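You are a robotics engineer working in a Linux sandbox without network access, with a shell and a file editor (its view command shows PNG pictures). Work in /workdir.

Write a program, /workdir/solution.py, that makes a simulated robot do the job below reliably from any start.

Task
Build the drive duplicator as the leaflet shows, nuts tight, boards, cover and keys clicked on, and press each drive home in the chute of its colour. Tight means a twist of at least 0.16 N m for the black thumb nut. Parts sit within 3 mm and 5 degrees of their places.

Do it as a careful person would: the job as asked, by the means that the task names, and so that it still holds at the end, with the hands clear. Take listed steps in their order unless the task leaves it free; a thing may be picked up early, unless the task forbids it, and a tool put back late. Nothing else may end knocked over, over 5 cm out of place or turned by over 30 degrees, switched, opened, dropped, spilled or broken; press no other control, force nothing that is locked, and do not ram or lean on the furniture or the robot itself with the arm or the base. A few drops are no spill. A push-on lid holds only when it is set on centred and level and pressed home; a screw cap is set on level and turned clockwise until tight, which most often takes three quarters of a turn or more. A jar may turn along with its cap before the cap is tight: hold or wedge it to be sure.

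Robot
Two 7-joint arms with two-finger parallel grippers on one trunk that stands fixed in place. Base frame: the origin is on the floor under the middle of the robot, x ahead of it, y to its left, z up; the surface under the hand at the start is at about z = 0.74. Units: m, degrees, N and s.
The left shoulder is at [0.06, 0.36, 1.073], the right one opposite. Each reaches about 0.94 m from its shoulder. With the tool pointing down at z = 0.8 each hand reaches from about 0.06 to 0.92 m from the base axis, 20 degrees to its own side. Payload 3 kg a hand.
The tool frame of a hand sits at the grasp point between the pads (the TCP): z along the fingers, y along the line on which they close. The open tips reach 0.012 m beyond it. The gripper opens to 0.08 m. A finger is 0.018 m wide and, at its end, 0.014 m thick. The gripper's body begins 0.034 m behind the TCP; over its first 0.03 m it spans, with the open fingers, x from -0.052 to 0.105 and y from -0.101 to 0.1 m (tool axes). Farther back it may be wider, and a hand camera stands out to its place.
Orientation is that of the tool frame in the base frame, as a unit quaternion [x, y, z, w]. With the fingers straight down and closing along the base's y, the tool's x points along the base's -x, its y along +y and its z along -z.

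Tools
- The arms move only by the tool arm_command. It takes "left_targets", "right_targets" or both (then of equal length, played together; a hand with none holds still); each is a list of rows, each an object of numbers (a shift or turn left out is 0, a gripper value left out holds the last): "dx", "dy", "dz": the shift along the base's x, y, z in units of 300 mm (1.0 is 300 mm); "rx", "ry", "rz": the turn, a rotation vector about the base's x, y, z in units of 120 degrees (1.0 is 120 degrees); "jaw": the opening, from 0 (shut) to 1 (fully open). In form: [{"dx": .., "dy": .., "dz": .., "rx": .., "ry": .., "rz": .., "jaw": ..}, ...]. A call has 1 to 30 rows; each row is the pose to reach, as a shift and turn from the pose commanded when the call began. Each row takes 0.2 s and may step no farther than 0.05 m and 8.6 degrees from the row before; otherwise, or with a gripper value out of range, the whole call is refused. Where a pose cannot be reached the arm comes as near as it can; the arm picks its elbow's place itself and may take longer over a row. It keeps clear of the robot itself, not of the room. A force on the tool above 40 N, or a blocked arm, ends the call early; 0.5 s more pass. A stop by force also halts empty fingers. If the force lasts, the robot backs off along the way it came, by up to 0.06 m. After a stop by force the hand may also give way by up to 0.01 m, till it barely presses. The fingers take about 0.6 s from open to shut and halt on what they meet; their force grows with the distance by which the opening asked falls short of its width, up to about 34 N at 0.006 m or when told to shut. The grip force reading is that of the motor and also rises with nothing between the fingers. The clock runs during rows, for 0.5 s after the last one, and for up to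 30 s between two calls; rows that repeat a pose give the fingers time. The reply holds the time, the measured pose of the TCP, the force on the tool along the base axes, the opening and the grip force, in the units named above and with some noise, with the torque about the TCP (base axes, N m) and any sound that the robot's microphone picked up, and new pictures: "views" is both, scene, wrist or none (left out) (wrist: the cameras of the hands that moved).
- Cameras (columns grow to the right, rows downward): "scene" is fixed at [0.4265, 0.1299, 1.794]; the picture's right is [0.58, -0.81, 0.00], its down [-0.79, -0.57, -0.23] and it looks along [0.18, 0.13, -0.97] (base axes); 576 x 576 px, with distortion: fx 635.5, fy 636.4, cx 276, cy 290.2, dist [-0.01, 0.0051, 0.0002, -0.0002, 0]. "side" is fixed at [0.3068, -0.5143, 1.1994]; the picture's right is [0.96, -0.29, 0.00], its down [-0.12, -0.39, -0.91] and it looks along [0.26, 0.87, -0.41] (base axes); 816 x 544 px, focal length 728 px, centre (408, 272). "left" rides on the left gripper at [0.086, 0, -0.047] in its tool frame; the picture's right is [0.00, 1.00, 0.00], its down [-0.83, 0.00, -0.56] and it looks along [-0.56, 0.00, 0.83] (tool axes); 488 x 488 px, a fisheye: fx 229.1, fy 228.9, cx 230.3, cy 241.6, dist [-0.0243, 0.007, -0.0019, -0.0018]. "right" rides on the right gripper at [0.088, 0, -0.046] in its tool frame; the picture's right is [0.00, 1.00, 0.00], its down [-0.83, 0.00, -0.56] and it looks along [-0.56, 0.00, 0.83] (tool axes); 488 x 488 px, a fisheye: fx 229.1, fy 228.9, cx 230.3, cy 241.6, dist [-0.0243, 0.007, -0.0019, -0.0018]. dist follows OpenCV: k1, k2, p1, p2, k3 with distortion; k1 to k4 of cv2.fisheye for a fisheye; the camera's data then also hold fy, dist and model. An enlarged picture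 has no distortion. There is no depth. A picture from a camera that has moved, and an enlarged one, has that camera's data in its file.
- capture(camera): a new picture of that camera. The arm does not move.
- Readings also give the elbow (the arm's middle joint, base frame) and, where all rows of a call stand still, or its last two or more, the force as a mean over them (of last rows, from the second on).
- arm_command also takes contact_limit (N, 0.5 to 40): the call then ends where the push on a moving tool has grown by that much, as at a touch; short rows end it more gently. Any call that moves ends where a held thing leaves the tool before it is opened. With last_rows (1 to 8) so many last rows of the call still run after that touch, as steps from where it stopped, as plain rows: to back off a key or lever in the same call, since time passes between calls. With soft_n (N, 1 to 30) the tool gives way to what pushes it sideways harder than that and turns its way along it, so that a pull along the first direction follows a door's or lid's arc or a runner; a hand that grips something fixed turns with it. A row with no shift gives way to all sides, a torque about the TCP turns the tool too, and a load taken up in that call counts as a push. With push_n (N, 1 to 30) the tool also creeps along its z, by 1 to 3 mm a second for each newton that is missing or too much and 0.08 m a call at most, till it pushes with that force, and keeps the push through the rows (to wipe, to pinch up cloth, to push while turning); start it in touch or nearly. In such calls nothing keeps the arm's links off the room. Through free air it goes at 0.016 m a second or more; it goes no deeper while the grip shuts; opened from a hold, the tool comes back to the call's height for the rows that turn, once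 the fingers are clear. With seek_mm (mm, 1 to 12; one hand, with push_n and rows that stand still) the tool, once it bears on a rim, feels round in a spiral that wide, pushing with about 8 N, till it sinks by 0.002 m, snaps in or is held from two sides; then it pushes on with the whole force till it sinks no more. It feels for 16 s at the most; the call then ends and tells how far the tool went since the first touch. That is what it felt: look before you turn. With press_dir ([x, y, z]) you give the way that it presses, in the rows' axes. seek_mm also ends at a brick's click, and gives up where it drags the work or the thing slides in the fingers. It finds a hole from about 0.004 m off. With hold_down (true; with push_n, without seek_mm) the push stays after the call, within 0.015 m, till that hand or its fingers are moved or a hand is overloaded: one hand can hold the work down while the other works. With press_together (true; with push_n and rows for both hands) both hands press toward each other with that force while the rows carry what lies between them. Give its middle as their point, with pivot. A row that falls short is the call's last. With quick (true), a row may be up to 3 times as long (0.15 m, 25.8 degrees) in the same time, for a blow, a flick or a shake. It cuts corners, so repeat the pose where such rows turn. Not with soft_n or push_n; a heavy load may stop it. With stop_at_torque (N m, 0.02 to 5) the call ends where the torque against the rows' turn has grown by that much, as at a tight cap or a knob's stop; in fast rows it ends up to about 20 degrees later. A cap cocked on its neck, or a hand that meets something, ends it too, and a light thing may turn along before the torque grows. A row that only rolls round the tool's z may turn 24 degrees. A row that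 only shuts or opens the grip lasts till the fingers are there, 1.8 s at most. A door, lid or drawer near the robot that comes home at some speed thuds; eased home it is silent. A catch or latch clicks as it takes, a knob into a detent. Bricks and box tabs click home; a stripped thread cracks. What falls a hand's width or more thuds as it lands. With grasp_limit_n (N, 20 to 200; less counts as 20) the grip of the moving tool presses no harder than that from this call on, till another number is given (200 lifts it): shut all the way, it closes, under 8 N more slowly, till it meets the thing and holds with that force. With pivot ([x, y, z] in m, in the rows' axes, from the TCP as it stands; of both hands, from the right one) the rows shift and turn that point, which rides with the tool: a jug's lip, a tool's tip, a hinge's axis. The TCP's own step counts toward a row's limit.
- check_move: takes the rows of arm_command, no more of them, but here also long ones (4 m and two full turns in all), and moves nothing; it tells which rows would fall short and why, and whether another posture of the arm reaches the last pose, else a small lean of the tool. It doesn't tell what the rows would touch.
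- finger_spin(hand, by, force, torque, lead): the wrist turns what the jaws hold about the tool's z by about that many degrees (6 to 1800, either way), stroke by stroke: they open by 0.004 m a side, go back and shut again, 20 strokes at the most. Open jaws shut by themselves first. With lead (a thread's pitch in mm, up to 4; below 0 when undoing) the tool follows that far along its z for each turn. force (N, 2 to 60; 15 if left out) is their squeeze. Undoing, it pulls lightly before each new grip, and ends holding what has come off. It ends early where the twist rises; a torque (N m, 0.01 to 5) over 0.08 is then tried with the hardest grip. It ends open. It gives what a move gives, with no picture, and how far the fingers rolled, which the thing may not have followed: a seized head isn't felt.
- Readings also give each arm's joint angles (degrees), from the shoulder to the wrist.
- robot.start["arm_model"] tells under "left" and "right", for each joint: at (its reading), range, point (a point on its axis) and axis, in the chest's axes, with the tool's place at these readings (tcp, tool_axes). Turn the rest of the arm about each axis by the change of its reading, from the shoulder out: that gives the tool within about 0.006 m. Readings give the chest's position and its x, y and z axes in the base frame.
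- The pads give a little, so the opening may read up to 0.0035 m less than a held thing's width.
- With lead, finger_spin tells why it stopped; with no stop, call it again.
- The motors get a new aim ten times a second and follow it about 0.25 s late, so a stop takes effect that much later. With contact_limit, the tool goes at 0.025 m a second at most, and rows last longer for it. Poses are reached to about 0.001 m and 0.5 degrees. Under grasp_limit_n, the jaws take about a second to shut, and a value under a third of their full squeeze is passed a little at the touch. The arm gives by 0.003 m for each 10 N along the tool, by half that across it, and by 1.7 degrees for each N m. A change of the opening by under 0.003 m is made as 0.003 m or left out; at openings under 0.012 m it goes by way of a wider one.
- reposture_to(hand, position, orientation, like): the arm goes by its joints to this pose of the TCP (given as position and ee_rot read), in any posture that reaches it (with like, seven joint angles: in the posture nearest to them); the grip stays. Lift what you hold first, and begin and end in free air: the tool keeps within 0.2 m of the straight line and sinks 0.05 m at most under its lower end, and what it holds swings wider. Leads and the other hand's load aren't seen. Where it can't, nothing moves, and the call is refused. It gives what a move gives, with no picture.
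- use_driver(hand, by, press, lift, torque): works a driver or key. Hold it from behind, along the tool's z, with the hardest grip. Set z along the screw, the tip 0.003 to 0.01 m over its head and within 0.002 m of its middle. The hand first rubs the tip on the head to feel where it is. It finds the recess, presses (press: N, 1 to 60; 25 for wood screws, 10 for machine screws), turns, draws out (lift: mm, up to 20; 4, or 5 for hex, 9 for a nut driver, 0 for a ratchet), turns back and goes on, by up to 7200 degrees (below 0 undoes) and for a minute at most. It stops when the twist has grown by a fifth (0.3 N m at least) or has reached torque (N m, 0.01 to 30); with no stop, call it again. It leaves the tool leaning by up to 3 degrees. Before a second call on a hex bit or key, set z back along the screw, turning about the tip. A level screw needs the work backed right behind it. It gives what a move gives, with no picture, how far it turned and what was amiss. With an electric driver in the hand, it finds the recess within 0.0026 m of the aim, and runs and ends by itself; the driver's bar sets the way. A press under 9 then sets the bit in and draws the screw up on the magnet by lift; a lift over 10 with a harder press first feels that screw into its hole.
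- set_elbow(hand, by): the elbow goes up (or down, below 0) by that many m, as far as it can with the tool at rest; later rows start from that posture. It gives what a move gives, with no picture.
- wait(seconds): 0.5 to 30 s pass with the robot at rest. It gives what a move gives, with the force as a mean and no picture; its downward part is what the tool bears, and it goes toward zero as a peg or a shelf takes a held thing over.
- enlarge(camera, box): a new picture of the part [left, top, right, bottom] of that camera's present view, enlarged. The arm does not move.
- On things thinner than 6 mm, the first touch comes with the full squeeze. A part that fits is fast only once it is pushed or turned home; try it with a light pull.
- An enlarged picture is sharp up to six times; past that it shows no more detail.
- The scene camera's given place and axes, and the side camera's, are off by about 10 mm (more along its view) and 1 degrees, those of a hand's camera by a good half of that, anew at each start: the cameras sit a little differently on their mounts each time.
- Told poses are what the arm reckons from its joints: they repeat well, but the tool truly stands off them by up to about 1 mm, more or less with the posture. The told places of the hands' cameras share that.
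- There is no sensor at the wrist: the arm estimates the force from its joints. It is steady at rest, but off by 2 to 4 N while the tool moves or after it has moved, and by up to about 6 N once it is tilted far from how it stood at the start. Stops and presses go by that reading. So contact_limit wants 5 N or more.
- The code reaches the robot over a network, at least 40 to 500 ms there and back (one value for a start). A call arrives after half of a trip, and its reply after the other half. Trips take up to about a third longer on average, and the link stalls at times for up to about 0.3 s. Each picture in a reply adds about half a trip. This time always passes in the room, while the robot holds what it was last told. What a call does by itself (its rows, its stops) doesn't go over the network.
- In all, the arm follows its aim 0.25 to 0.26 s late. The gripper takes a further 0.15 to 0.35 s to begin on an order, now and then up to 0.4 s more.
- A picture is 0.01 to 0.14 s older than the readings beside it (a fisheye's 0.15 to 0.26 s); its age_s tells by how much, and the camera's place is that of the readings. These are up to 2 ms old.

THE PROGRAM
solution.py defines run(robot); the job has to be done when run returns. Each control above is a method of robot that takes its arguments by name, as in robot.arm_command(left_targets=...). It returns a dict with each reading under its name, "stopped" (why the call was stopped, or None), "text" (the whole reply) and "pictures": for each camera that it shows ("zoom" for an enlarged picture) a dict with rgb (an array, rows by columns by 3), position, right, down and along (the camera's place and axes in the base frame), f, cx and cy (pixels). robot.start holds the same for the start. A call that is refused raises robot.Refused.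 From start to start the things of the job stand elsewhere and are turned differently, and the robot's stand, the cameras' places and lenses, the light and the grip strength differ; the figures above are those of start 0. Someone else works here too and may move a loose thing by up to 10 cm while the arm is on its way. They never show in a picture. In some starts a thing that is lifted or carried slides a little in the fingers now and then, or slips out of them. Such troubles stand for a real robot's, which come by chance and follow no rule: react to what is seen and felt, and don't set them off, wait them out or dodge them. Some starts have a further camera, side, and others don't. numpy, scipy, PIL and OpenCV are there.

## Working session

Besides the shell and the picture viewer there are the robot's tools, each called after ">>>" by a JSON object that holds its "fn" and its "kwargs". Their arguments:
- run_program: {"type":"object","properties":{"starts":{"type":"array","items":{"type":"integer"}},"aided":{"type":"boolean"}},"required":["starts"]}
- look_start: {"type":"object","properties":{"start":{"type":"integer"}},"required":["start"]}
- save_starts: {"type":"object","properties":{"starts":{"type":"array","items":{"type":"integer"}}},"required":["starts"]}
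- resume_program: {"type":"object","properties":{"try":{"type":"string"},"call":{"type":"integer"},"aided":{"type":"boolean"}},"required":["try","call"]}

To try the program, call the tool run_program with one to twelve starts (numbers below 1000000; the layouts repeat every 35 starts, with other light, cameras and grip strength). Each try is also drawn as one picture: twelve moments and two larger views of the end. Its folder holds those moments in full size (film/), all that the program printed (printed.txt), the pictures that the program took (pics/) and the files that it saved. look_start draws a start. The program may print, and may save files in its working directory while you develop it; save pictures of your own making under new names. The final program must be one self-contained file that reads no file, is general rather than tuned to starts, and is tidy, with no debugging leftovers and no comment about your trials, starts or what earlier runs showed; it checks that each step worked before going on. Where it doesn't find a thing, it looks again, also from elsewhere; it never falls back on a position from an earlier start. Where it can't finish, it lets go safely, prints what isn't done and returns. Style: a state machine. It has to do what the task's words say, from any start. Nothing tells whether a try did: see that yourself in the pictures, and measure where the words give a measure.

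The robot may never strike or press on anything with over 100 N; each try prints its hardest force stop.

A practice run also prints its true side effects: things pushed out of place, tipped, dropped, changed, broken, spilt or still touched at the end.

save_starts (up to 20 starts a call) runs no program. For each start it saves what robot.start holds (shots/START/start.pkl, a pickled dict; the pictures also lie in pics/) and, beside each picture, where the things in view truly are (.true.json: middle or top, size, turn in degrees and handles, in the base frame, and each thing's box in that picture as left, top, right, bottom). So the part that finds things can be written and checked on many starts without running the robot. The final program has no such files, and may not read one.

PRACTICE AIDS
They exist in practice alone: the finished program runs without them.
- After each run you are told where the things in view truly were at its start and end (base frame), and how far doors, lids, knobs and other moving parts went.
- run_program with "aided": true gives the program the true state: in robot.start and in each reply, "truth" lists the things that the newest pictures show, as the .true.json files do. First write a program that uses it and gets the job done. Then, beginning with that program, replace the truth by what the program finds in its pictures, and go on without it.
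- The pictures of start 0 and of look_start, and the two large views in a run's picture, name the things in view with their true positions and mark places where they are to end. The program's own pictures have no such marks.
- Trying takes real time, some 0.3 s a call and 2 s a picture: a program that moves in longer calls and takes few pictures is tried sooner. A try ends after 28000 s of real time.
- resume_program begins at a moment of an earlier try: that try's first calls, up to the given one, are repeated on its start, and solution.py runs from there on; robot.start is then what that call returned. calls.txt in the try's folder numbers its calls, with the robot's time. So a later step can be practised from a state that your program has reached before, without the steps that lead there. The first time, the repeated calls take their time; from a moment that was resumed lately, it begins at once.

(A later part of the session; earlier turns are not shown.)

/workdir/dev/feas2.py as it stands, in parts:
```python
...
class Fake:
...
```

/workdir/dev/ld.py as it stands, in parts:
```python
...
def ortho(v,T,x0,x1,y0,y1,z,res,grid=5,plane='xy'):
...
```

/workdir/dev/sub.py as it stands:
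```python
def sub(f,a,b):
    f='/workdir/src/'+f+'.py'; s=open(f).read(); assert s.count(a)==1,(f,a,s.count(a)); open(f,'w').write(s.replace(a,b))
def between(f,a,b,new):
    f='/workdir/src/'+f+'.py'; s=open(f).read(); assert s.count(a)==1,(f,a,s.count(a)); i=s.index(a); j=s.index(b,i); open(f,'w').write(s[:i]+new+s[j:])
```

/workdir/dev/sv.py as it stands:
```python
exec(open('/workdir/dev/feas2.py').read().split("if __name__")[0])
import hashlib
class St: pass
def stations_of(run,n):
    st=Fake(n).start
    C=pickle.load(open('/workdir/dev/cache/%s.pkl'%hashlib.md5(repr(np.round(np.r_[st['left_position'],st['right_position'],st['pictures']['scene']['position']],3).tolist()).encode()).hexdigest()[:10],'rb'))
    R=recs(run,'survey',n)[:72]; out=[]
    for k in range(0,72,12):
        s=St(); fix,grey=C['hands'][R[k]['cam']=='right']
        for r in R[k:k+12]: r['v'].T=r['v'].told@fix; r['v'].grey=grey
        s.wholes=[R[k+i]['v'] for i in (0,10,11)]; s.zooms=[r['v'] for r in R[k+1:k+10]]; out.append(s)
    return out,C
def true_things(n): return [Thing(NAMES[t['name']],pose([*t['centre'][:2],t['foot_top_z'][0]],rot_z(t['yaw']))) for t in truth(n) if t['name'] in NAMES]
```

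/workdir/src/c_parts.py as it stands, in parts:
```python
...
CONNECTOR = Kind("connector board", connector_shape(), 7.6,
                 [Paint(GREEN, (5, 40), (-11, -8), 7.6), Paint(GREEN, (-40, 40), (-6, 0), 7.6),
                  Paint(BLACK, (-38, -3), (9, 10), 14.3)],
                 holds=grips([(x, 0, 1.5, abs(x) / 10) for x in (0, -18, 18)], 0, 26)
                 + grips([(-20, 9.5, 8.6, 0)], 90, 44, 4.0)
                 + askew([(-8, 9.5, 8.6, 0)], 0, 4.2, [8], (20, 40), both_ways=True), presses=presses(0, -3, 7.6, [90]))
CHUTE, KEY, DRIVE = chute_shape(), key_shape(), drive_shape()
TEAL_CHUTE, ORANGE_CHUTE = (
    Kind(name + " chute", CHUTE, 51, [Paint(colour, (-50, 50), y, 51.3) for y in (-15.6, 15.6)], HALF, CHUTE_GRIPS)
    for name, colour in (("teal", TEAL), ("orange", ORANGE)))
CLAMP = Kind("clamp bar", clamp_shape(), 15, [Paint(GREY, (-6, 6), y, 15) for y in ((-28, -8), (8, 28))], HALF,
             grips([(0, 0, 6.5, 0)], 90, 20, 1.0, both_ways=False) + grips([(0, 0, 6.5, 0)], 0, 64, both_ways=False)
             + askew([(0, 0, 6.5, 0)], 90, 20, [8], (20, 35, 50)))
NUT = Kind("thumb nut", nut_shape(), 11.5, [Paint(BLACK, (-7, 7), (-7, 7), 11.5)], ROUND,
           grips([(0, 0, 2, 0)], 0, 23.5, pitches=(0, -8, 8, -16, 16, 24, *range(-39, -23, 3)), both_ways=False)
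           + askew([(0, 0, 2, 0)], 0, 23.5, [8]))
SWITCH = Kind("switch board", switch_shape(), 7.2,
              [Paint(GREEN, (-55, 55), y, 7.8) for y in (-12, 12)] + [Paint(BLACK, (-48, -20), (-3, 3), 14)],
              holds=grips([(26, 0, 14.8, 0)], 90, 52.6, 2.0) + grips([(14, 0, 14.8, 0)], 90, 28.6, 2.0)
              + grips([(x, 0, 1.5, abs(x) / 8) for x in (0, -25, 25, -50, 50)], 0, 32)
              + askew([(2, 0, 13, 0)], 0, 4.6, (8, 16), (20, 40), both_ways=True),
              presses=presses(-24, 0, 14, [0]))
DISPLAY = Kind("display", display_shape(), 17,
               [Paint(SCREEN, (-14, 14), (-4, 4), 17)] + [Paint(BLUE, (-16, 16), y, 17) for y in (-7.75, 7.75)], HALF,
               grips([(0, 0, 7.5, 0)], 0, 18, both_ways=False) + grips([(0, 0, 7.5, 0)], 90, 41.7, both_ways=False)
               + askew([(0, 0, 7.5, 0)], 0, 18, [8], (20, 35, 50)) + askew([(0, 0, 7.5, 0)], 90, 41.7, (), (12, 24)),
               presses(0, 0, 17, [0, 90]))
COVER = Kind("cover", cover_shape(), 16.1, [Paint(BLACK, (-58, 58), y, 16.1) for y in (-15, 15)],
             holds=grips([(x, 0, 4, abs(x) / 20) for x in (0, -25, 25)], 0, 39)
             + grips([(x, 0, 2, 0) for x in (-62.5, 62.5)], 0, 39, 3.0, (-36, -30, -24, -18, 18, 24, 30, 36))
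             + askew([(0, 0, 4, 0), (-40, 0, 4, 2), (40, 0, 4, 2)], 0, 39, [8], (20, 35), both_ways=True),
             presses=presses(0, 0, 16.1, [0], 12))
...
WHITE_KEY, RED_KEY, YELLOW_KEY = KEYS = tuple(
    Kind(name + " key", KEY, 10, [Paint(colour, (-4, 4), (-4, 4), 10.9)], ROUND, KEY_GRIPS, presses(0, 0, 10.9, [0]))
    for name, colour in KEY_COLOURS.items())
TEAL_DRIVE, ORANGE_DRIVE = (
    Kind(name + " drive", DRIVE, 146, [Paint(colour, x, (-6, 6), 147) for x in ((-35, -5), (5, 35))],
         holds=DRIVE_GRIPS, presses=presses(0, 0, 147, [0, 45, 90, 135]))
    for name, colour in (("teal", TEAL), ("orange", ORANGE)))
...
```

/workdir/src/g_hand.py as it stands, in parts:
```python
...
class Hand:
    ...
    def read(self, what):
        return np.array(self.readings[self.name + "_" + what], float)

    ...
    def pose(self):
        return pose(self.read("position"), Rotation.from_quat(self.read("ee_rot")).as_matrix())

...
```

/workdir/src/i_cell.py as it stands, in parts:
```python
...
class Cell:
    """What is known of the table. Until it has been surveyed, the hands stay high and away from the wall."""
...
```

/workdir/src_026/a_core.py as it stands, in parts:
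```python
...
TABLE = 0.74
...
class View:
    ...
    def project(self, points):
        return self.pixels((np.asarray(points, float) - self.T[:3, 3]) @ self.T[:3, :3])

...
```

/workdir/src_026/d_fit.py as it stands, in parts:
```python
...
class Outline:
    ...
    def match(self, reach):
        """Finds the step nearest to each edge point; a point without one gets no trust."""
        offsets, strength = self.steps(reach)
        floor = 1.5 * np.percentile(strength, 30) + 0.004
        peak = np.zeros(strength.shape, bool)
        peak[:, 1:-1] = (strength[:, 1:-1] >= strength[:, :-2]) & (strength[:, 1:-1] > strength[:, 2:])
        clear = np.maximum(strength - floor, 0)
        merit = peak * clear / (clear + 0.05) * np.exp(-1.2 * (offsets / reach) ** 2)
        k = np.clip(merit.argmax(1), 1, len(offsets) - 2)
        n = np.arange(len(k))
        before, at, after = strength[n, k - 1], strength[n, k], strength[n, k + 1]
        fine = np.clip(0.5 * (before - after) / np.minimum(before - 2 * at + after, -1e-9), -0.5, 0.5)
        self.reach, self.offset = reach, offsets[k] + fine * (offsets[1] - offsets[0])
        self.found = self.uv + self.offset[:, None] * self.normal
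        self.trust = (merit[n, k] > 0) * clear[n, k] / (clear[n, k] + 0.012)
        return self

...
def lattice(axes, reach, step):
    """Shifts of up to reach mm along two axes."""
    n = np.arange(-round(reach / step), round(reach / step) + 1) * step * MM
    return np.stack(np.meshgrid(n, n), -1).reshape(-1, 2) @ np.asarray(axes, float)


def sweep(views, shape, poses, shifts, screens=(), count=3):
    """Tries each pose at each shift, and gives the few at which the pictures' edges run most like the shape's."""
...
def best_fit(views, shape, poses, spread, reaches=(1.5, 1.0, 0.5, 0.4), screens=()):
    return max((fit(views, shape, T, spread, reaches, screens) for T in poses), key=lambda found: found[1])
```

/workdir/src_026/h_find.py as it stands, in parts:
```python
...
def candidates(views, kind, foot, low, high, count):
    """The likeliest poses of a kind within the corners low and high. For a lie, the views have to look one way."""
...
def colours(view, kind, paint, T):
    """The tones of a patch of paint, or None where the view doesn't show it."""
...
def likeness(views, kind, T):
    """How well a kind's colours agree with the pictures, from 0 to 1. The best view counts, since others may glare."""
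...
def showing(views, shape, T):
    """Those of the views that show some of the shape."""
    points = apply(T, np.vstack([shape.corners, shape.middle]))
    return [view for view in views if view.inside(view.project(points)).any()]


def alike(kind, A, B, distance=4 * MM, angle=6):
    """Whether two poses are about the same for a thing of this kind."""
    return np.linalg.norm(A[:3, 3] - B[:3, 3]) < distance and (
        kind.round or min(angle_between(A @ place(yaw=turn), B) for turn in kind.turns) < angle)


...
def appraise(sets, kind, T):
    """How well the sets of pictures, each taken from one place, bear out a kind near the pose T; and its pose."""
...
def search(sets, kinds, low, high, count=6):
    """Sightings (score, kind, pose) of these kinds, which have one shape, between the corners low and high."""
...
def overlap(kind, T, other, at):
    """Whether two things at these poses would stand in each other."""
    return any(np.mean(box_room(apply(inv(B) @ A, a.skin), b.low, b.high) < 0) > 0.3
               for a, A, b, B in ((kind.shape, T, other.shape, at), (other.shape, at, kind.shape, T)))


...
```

```bash
cd /workdir && cat > dev/t59.py <<'E'
exec(open('/workdir/dev/sv.py').read())
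ims=[]
for run,n,kind,at in ((28,30,YELLOW_KEY,None),(23,17,RED_KEY,None)):
    S,C=stations_of(run,n); sets=[s.zooms for s in S]
    F=search(sets,list(KEYS),*CORNERS)
    print(n,[(round(s,2),k.name[:3],T[:2,3].round(3).tolist()) for s,k,T in sorted(F,key=lambda f:-f[0])[:9]],[ (k,T[:2,3].round(3).tolist()) for k,T in C['things'] if 'key' in k])
    tt=[t for t in true_things(n) if t.kind is kind]
    T=tt[0].T if tt else pose((0.54,0.16,TABLE))
    print(T[:3,3],appraise(sets,kind,T)[0])
    for views in sorted(sets,key=lambda v:np.linalg.norm(v[0].T[:3,3]-T[:3,3]))[:3]:
        v=min(views,key=lambda v:np.linalg.norm(v.project(T[:3,3])-244))
        ims.append(ortho(v,T,-50,50,-50,50,10,0.5,grid=0))
cv2.imwrite('/workdir/v/a.png',np.hstack(ims))
E
OMP_NUM_THREADS=1 python3 dev/t59.py
```

```text
30 [(np.float64(0.7), 'whi', [0.613, -0.052]), (np.float64(0.7), 'whi', [0.613, -0.052]), (np.float64(0.46), 'red', [0.816, 0.395]), (np.float64(0.39), 'red', [0.816, 0.395]), (np.float64(0.36), 'yel', [1.01, 0.279]), (np.float64(0.32), 'whi', [0.568, 0.316]), (np.float64(0.31), 'yel', [0.52, 0.323])] [('white key', [0.613, -0.052]), ('red key', [0.816, 0.395])]
[0.54 0.16 0.74] 0.10605392606534442
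17 [(np.float64(0.64), 'yel', [0.611, 0.471]), (np.float64(0.58), 'whi', [0.797, 0.497]), (np.float64(0.58), 'whi', [0.797, 0.497]), (np.float64(0.39), 'red', [1.009, 0.285]), (np.float64(0.31), 'yel', [1.01, 0.319])] [('yellow key', [0.611, 0.471]), ('white key', [0.797, 0.497])]
[0.847 0.513 0.74 ] 0.1957652090087773
```

View /workdir/v/a.png

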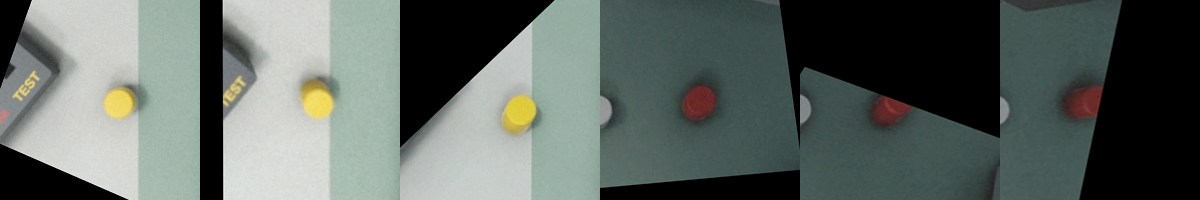

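```bash
cd /workdir && cat > dev/t60.py <<'E'
exec(open('/workdir/dev/sv.py').read())
for run,n,kind,at in ((28,30,YELLOW_KEY,(0.55,0.158)),(23,17,RED_KEY,(0.847,0.513)),(28,30,RED_KEY,(0.813,0.393))):
    S,C=stations_of(run,n); sets=[s.zooms for s in S]; T=pose((*at,TABLE))
    print(n,kind.name,appraise(sets,kind,T)[0], kind.paints[0].colours[0],kind.paints[0].leeway[0])
    for views in sorted(sets,key=lambda v:np.linalg.norm(v[0].T[:3,3]-T[:3,3]))[:3]:
        c=candidates(views,kind,TABLE,*CORNERS,12); rank=[i for i,x in enumerate(c) if np.linalg.norm(x[:2,3]-at)<0.006]
        views=showing(views,KEY,T)
        rough = sweep(views, KEY, [T], lattice(np.eye(3)[:2], 4, 1), count=2)
        found, support = best_fit(views, KEY, rough, (3, 3, 0.7, 0.3, 0.3, 3), (1.5, 1.0, 0.7))
        print('  rank',rank,'sup %.2f'%support,'like %.2f'%likeness(views,kind,found),[np.median(c,0).round(2) for c in (colours(v,kind,kind.paints[0],found) for v in views) if c is not None])
E
OMP_NUM_THREADS=1 python3 dev/t60.py; grep -n "^TONES\|^PLATE_TONES" -A1 src/a_core.py
```

```text
30 yellow key 0.2904488316029025 [-0.17  0.1   0.55] [0.735 0.12  0.227]
  rank [1] sup 0.20 like 0.95 [array([-0.05,  0.09,  0.49])]
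  rank [0] sup 0.23 like 0.99 [array([-0.11,  0.1 ,  0.54]), array([-0.05,  0.1 ,  0.53])]
  rank [1] sup 0.37 like 0.93 [array([0.06, 0.1 , 0.49])]
17 red key 0.19269348993730817 [-0.67  0.58  0.3 ] [0.792 0.216 0.165]
  rank [2] sup 0.21 like 0.89 [array([-1.16,  0.54,  0.26]), array([-1.23,  0.57,  0.28]), array([-1.02,  0.6 ,  0.28])]
  rank [2] sup 0.24 like 0.76 [array([-1.18,  0.53,  0.26])]
  rank [] sup 0.39 like 0.00 []
30 red key 0.3626053958967155 [-0.67  0.58  0.3 ] [0.792 0.216 0.165]
  rank [1] sup 0.09 like 0.94 [array([-0.7 ,  0.65,  0.33])]
  rank [2] sup 0.14 like 0.81 [array([-0.97,  0.68,  0.34])]
  rank [2] sup 0.66 like 0.89 [array([-0.88,  0.64,  0.33]), array([-0.84,  0.68,  0.35])]
22:TONES = np.array([[0.3, 0.5, 0.2], [0.6, -0.6, 0], [0.25, 0.25, -0.5]], np.float32)
23:PLATE_TONES = np.array([5.18, -0.03, -0.03])
24-
```

```bash
cd /workdir && cat > dev/t61.py <<'E'
exec(open('/workdir/dev/sv.py').read().replace('@@',''))
src=open('/workdir/src/d_fit.py').read().replace("floor = 1.5 * np.percentile(strength, 30) + 0.004","floor = min(1.5 * np.percentile(strength, 30) + 0.004, CAP)")
exec(src)
L=[(22,n) for n in range(9,16)]+[(23,n) for n in (17,20,22,23,27)]+[(26,n) for n in (16,18,19,21,24,25,26)]+[(28,n) for n in range(28,35)]
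for run,n in L[int(sys.argv[1])::2]:
    S,C=stations_of(run,n); sets=[s.zooms for s in S]; tt=true_things(n); out='%d'%n
    cell=Cell(Fake(n))
    for CAP in (9,0.05,0.03):
        F=[f for f in search(sets,list(KEYS),*CORNERS) if min(np.linalg.norm((h.arm.shoulder-f[2][:3,3])[:2]) for h in cell.hands)<REACH]
        tr=[];fa=[(0,'')]
        for k in KEYS:
            f=sorted([x for x in F if x[1] is k],key=lambda x:-x[0]); t=[x.T for x in tt if x.kind is k]
            others=[x for x in tt if x.kind.shape is not KEY]
            f=[x for x in f if not any(overlap(k,x[2],o.kind,o.T) for o in others)]
            at=t[0] if t else f[0][2] if f else np.eye(4)
            tr.append(max([0]+[x[0] for x in f if np.linalg.norm((x[2]-at)[:2,3])<0.008]))
            fa+=[(x[0],k.name[0]) for x in f if np.linalg.norm((x[2]-at)[:2,3])>0.015]
        out+=' | '+' '.join('%.2f'%x for x in tr)+' f%.2f%s'%max(fa)
    print(out,flush=True)
E
(OMP_NUM_THREADS=1 timeout 570 python3 dev/t61.py 0 > /tmp/a0.txt 2>&1 &); OMP_NUM_THREADS=1 timeout 570 python3 dev/t61.py 1 > /tmp/a1.txt 2>&1; sleep 5; cat /tmp/a0.txt /tmp/a1.txt | sort -n
```

```text
9 | 0.76 0.67 0.52 f0.35w | 0.84 0.85 0.85 f0.35w | 0.85 0.85 0.85 f0.35w
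10 | 0.70 0.49 0.40 f0.00 | 0.83 0.81 0.70 f0.37y | 0.83 0.81 0.70 f0.37y
11 | 0.69 0.55 0.44 f0.00 | 0.78 0.81 0.80 f0.37y | 0.79 0.81 0.80 f0.40y
12 | 0.88 0.59 0.51 f0.00 | 0.93 0.82 0.89 f0.00 | 0.94 0.82 0.89 f0.33w
13 | 0.77 0.57 0.39 f0.00 | 0.80 0.71 0.58 f0.33y | 0.81 0.71 0.58 f0.35y
14 | 0.70 0.67 0.39 f0.00 | 0.83 0.68 0.84 f0.00 | 0.85 0.69 0.84 f0.00
15 | 0.79 0.48 0.59 f0.00 | 0.89 0.74 0.85 f0.31y | 0.90 0.74 0.85 f0.34y
16 | 0.76 0.57 0.54 f0.00 | 0.90 0.82 0.88 f0.35y | 0.91 0.82 0.88 f0.35y
17 | 0.58 0.00 0.64 f0.00 | 0.64 0.80 0.83 f0.00 | 0.64 0.80 0.83 f0.00
18 | 0.74 0.72 0.40 f0.31r | 0.83 0.80 0.81 f0.36y | 0.83 0.81 0.82 f0.36y
19 | 0.85 0.46 0.58 f0.31w | 0.90 0.83 0.86 f0.32w | 0.92 0.83 0.86 f0.34w
20 | 0.75 0.68 0.30 f0.00 | 0.83 0.73 0.72 f0.35y | 0.83 0.73 0.72 f0.35y
21 | 0.63 0.64 0.62 f0.32y | 0.72 0.85 0.84 f0.37y | 0.72 0.85 0.83 f0.37y
22 | 0.80 0.68 0.49 f0.00 | 0.89 0.76 0.92 f0.31y | 0.89 0.75 0.92 f0.31y
23 | 0.79 0.68 0.77 f0.00 | 0.82 0.86 0.90 f0.00 | 0.85 0.86 0.90 f0.00
24 | 0.77 0.64 0.36 f0.00 | 0.82 0.85 0.84 f0.30r | 0.83 0.85 0.83 f0.00
25 | 0.80 0.74 0.54 f0.00 | 0.84 0.76 0.89 f0.00 | 0.84 0.76 0.89 f0.30y
26 | 0.79 0.54 0.37 f0.00 | 0.87 0.86 0.79 f0.32y | 0.87 0.85 0.79 f0.33y
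27 | 0.88 0.58 0.67 f0.31r | 0.94 0.85 0.90 f0.37y | 0.97 0.85 0.90 f0.37y
28 | 0.63 0.67 0.39 f0.00 | 0.70 0.75 0.83 f0.00 | 0.71 0.75 0.83 f0.32w
29 | 0.80 0.67 0.47 f0.38y | 0.91 0.82 0.69 f0.43y | 0.92 0.82 0.69 f0.44y
30 | 0.70 0.46 0.00 f0.00 | 0.81 0.83 0.79 f0.00 | 0.83 0.83 0.79 f0.30y
31 | 0.91 0.57 0.63 f0.00 | 0.95 0.89 0.83 f0.00 | 0.96 0.88 0.83 f0.31w
32 | 0.80 0.56 0.36 f0.00 | 0.86 0.87 0.66 f0.30r | 0.86 0.87 0.68 f0.30r
33 | 0.83 0.58 0.36 f0.00 | 0.89 0.84 0.72 f0.00 | 0.93 0.84 0.73 f0.00
34 | 0.76 0.35 0.65 f0.00 | 0.79 0.83 0.83 f0.33y | 0.79 0.83 0.83 f0.34w
```

```bash
cd /workdir && python3 - <<'E'
exec(open('/workdir/dev/sub.py').read())
sub('d_fit',"floor = 1.5 * np.percentile(strength, 30) + 0.004","floor = min(1.5 * np.percentile(strength, 30) + 0.004, 0.05)")
E
cat > dev/t62.py <<'E'
exec(open('/workdir/dev/sv.py').read())
L=[(22,n) for n in range(9,16)]+[(23,n) for n in (17,20,22,23,27)]+[(26,n) for n in (16,18,19,21,24,25,26)]+[(28,n) for n in range(28,35)]
K=[CONNECTOR,TEAL_CHUTE,ORANGE_CHUTE,CLAMP,NUT,SWITCH,DISPLAY,COVER,TEAL_DRIVE,ORANGE_DRIVE]
for run,n in L[int(sys.argv[1])::2]:
    S,C=stations_of(run,n); sets=[s.zooms for s in S]; tt=true_things(n); out='%2d'%n
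    cell=Cell(Fake(n)); F=[]
    for shape in dict.fromkeys(k.shape for k in K):
        F+=[f for f in search(sets,[k for k in K if k.shape is shape],*CORNERS) if min(np.linalg.norm((h.arm.shoulder-f[2][:3,3])[:2]) for h in cell.hands)<REACH]
    for k in K:
        f=[x for x in F if x[1] is k]; t=[x.T for x in tt if x.kind is k]
        ok=lambda x,at: np.linalg.norm((x[2]-at)[:2,3])<0.008 and (k.shape is DRIVE or alike(k,x[2],at,0.01,8))
        tr=min(max([0]+[x[0] for x in f if ok(x,at)]) for at in t)
        fa=max([0]+[x[0] for x in f if not any(ok(x,at) for at in t) and not any(overlap(k,x[2],o.kind,o.T) for o in tt if np.ptp(o.kind.shape.corners,axis=0).max()>np.ptp(k.shape.corners,axis=0).max()+0.01)])
        out+=' %s%02d/%02d%s'%(k.name[:3],tr*99,fa*99,'!' if tr<fa+0.1 else ' ')
    print(out,flush=True)
E
(OMP_NUM_THREADS=1 python3 dev/t62.py 0 > /tmp/a0.txt 2>&1 &); OMP_NUM_THREADS=1 timeout 570 python3 dev/t62.py 1 > /tmp/a1.txt 2>&1; sleep 5; cat /tmp/a0.txt /tmp/a1.txt | sort -n
```

```text
 9 con73/36  tea72/45  ora87/40  cla74/44  thu74/00  swi60/38  dis89/00  cov76/53  tea97/00  ora96/64 
10 con74/30  tea85/00  ora71/39  cla50/33  thu73/00  swi61/42  dis81/00  cov74/52  tea60/00  ora59/00 
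11 con62/34  tea84/00  ora84/48  cla75/53  thu76/35  swi71/45  dis93/00  cov75/53  tea68/51  ora86/58 
12 con74/41  tea88/00  ora89/47  cla82/57  thu81/40  swi62/41  dis92/00  cov71/53  tea70/39  ora77/30 
13 con69/33  tea90/00  ora84/42  cla43/37! thu72/31  swi64/46  dis83/00  cov69/46  tea84/57  ora82/58 
14 con67/42  tea87/45  ora92/40  cla70/45  thu77/33  swi75/50  dis87/38  cov72/53  tea63/00  ora69/00 
15 con63/33  tea86/00  ora91/00  cla77/45  thu75/00  swi66/47  dis67/00  cov00/34! tea82/00  ora83/00 
16 con66/33  tea89/00  ora85/39  cla82/37  thu75/00  swi75/48  dis86/00  cov76/53  tea62/00  ora77/00 
17 con70/37  tea87/00  ora84/44  cla53/48! thu00/76! swi71/47  dis80/00  cov72/51  tea70/55  ora76/54 
18 con68/30  tea90/00  ora72/00  cla67/46  thu81/33  swi64/40  dis91/00  cov77/55  tea75/40  ora74/00 
19 con70/35  tea82/32  ora86/45  cla65/52  thu80/45  swi66/44  dis81/00  cov72/53  tea67/43  ora69/44 
20 con71/32  tea88/00  ora83/33  cla79/57  thu38/00  swi64/38  dis74/00  cov72/48  tea67/00  ora78/00 
21 con67/38  tea92/00  ora87/48  cla85/49  thu83/34  swi62/44  dis88/00  cov79/56  tea70/00  ora75/00 
22 con68/35  tea76/43  ora88/00  cla80/39  thu70/00  swi66/42  dis85/29  cov74/52  tea61/00  ora68/43 
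23 con63/34  tea87/00  ora88/50  cla76/54  thu79/00  swi70/48  dis92/00  cov00/34! tea86/64  ora90/00 
24 con68/32  tea90/00  ora87/00  cla91/52  thu80/30  swi63/41  dis95/00  cov64/47  tea71/00  ora75/48 
25 con53/36  tea89/00  ora85/54  cla80/31  thu74/00  swi63/37  dis95/00  cov75/49  tea70/54  ora81/55 
26 con67/37  tea87/00  ora89/56  cla62/47  thu73/00  swi65/43  dis90/00  cov71/51  tea77/34  ora79/00 
27 con66/36  tea90/00  ora84/40  cla77/50  thu74/31  swi76/52  dis87/00  cov80/56  tea72/00  ora61/00 
28 con63/31  tea93/00  ora79/00  cla84/37  thu67/35  swi62/42  dis88/00  cov70/46  tea67/00  ora76/00 
29 con69/35  tea84/45  ora84/31  cla85/43  thu80/34  swi75/49  dis93/00  cov81/55  tea77/52  ora85/47 
30 con48/35  tea90/00  ora85/48  cla83/55  thu84/00  swi65/44  dis95/00  cov69/54  tea76/48  ora95/00 
31 con63/38  tea88/00  ora89/44  cla50/43! thu82/30  swi70/50  dis91/00  cov76/50  tea75/43  ora74/00 
32 con75/34  tea91/00  ora85/00  cla77/34  thu75/29  swi74/52  dis90/00  cov81/54  tea72/00  ora69/00 
34 con71/32  tea88/47  ora84/44  cla82/46  thu79/38  swi57/36  dis49/00  cov60/43  tea78/00  ora77/00 
```

```bash
cd /workdir && wc -l src/*.py && ls dev | head -150
```

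```text
   164 src/a_core.py
   161 src/b_shape.py
   315 src/c_parts.py
   171 src/d_fit.py
    78 src/e_arm.py
   201 src/f_plan.py
   175 src/g_hand.py
   309 src/h_find.py
   371 src/i_cell.py
   379 src/j_job.py
  2324 total
B2.pkl
B4.pkl
E1.pkl
E8.pkl
al.py
b1.py
b2.py
b3.py
b4.py
build.py
bundle.py
cache
cal0.py
cal_13_0.pkl
cal_13_1.pkl
cal_13_10.pkl
cal_13_12.pkl
cal_13_15.pkl
cal_13_22.pkl
cal_13_26.pkl
cal_13_31.pkl
cal_13_33.pkl
cal_13_4.pkl
clampyaw.py
dr.py
ds.py
e0.py
e1.py
e10.py
e11.py
e12.py
e13.py
e2.py
e3.py
e4.py
e5.py
e6.py
e7.py
e8.py
e9.py
exp_lib.py
feas.py
feas2.py
found13.pkl
hooks.py
ld.py
lg.sh
m1.py
mkcache.py
models.py
mont.py
show.py
sm.sh
spins.py
stat.py
sub.py
sv.py
t1.py
t10.py
t11.py
t12.py
t13.py
t14.py
t15.py
t16.py
t17.py
t18.py
t19.py
t2.py
t20.py
t21.py
t22.py
t3.py
t30.py
t31.py
t32.py
t33.py
t34.py
t4.py
t40.py
t41.py
t42.py
t43.py
t44.py
t45.py
t46.py
t47.py
t48.py
t49.py
t5.py
t50.py
t51.py
t52.py
t53.py
t54.py
t55.py
t56.py
t57.py
t58.py
t59.py
t6.py
t60.py
t61.py
t62.py
t7.py
t8.py
t9.py
truth.py
tune.py
```

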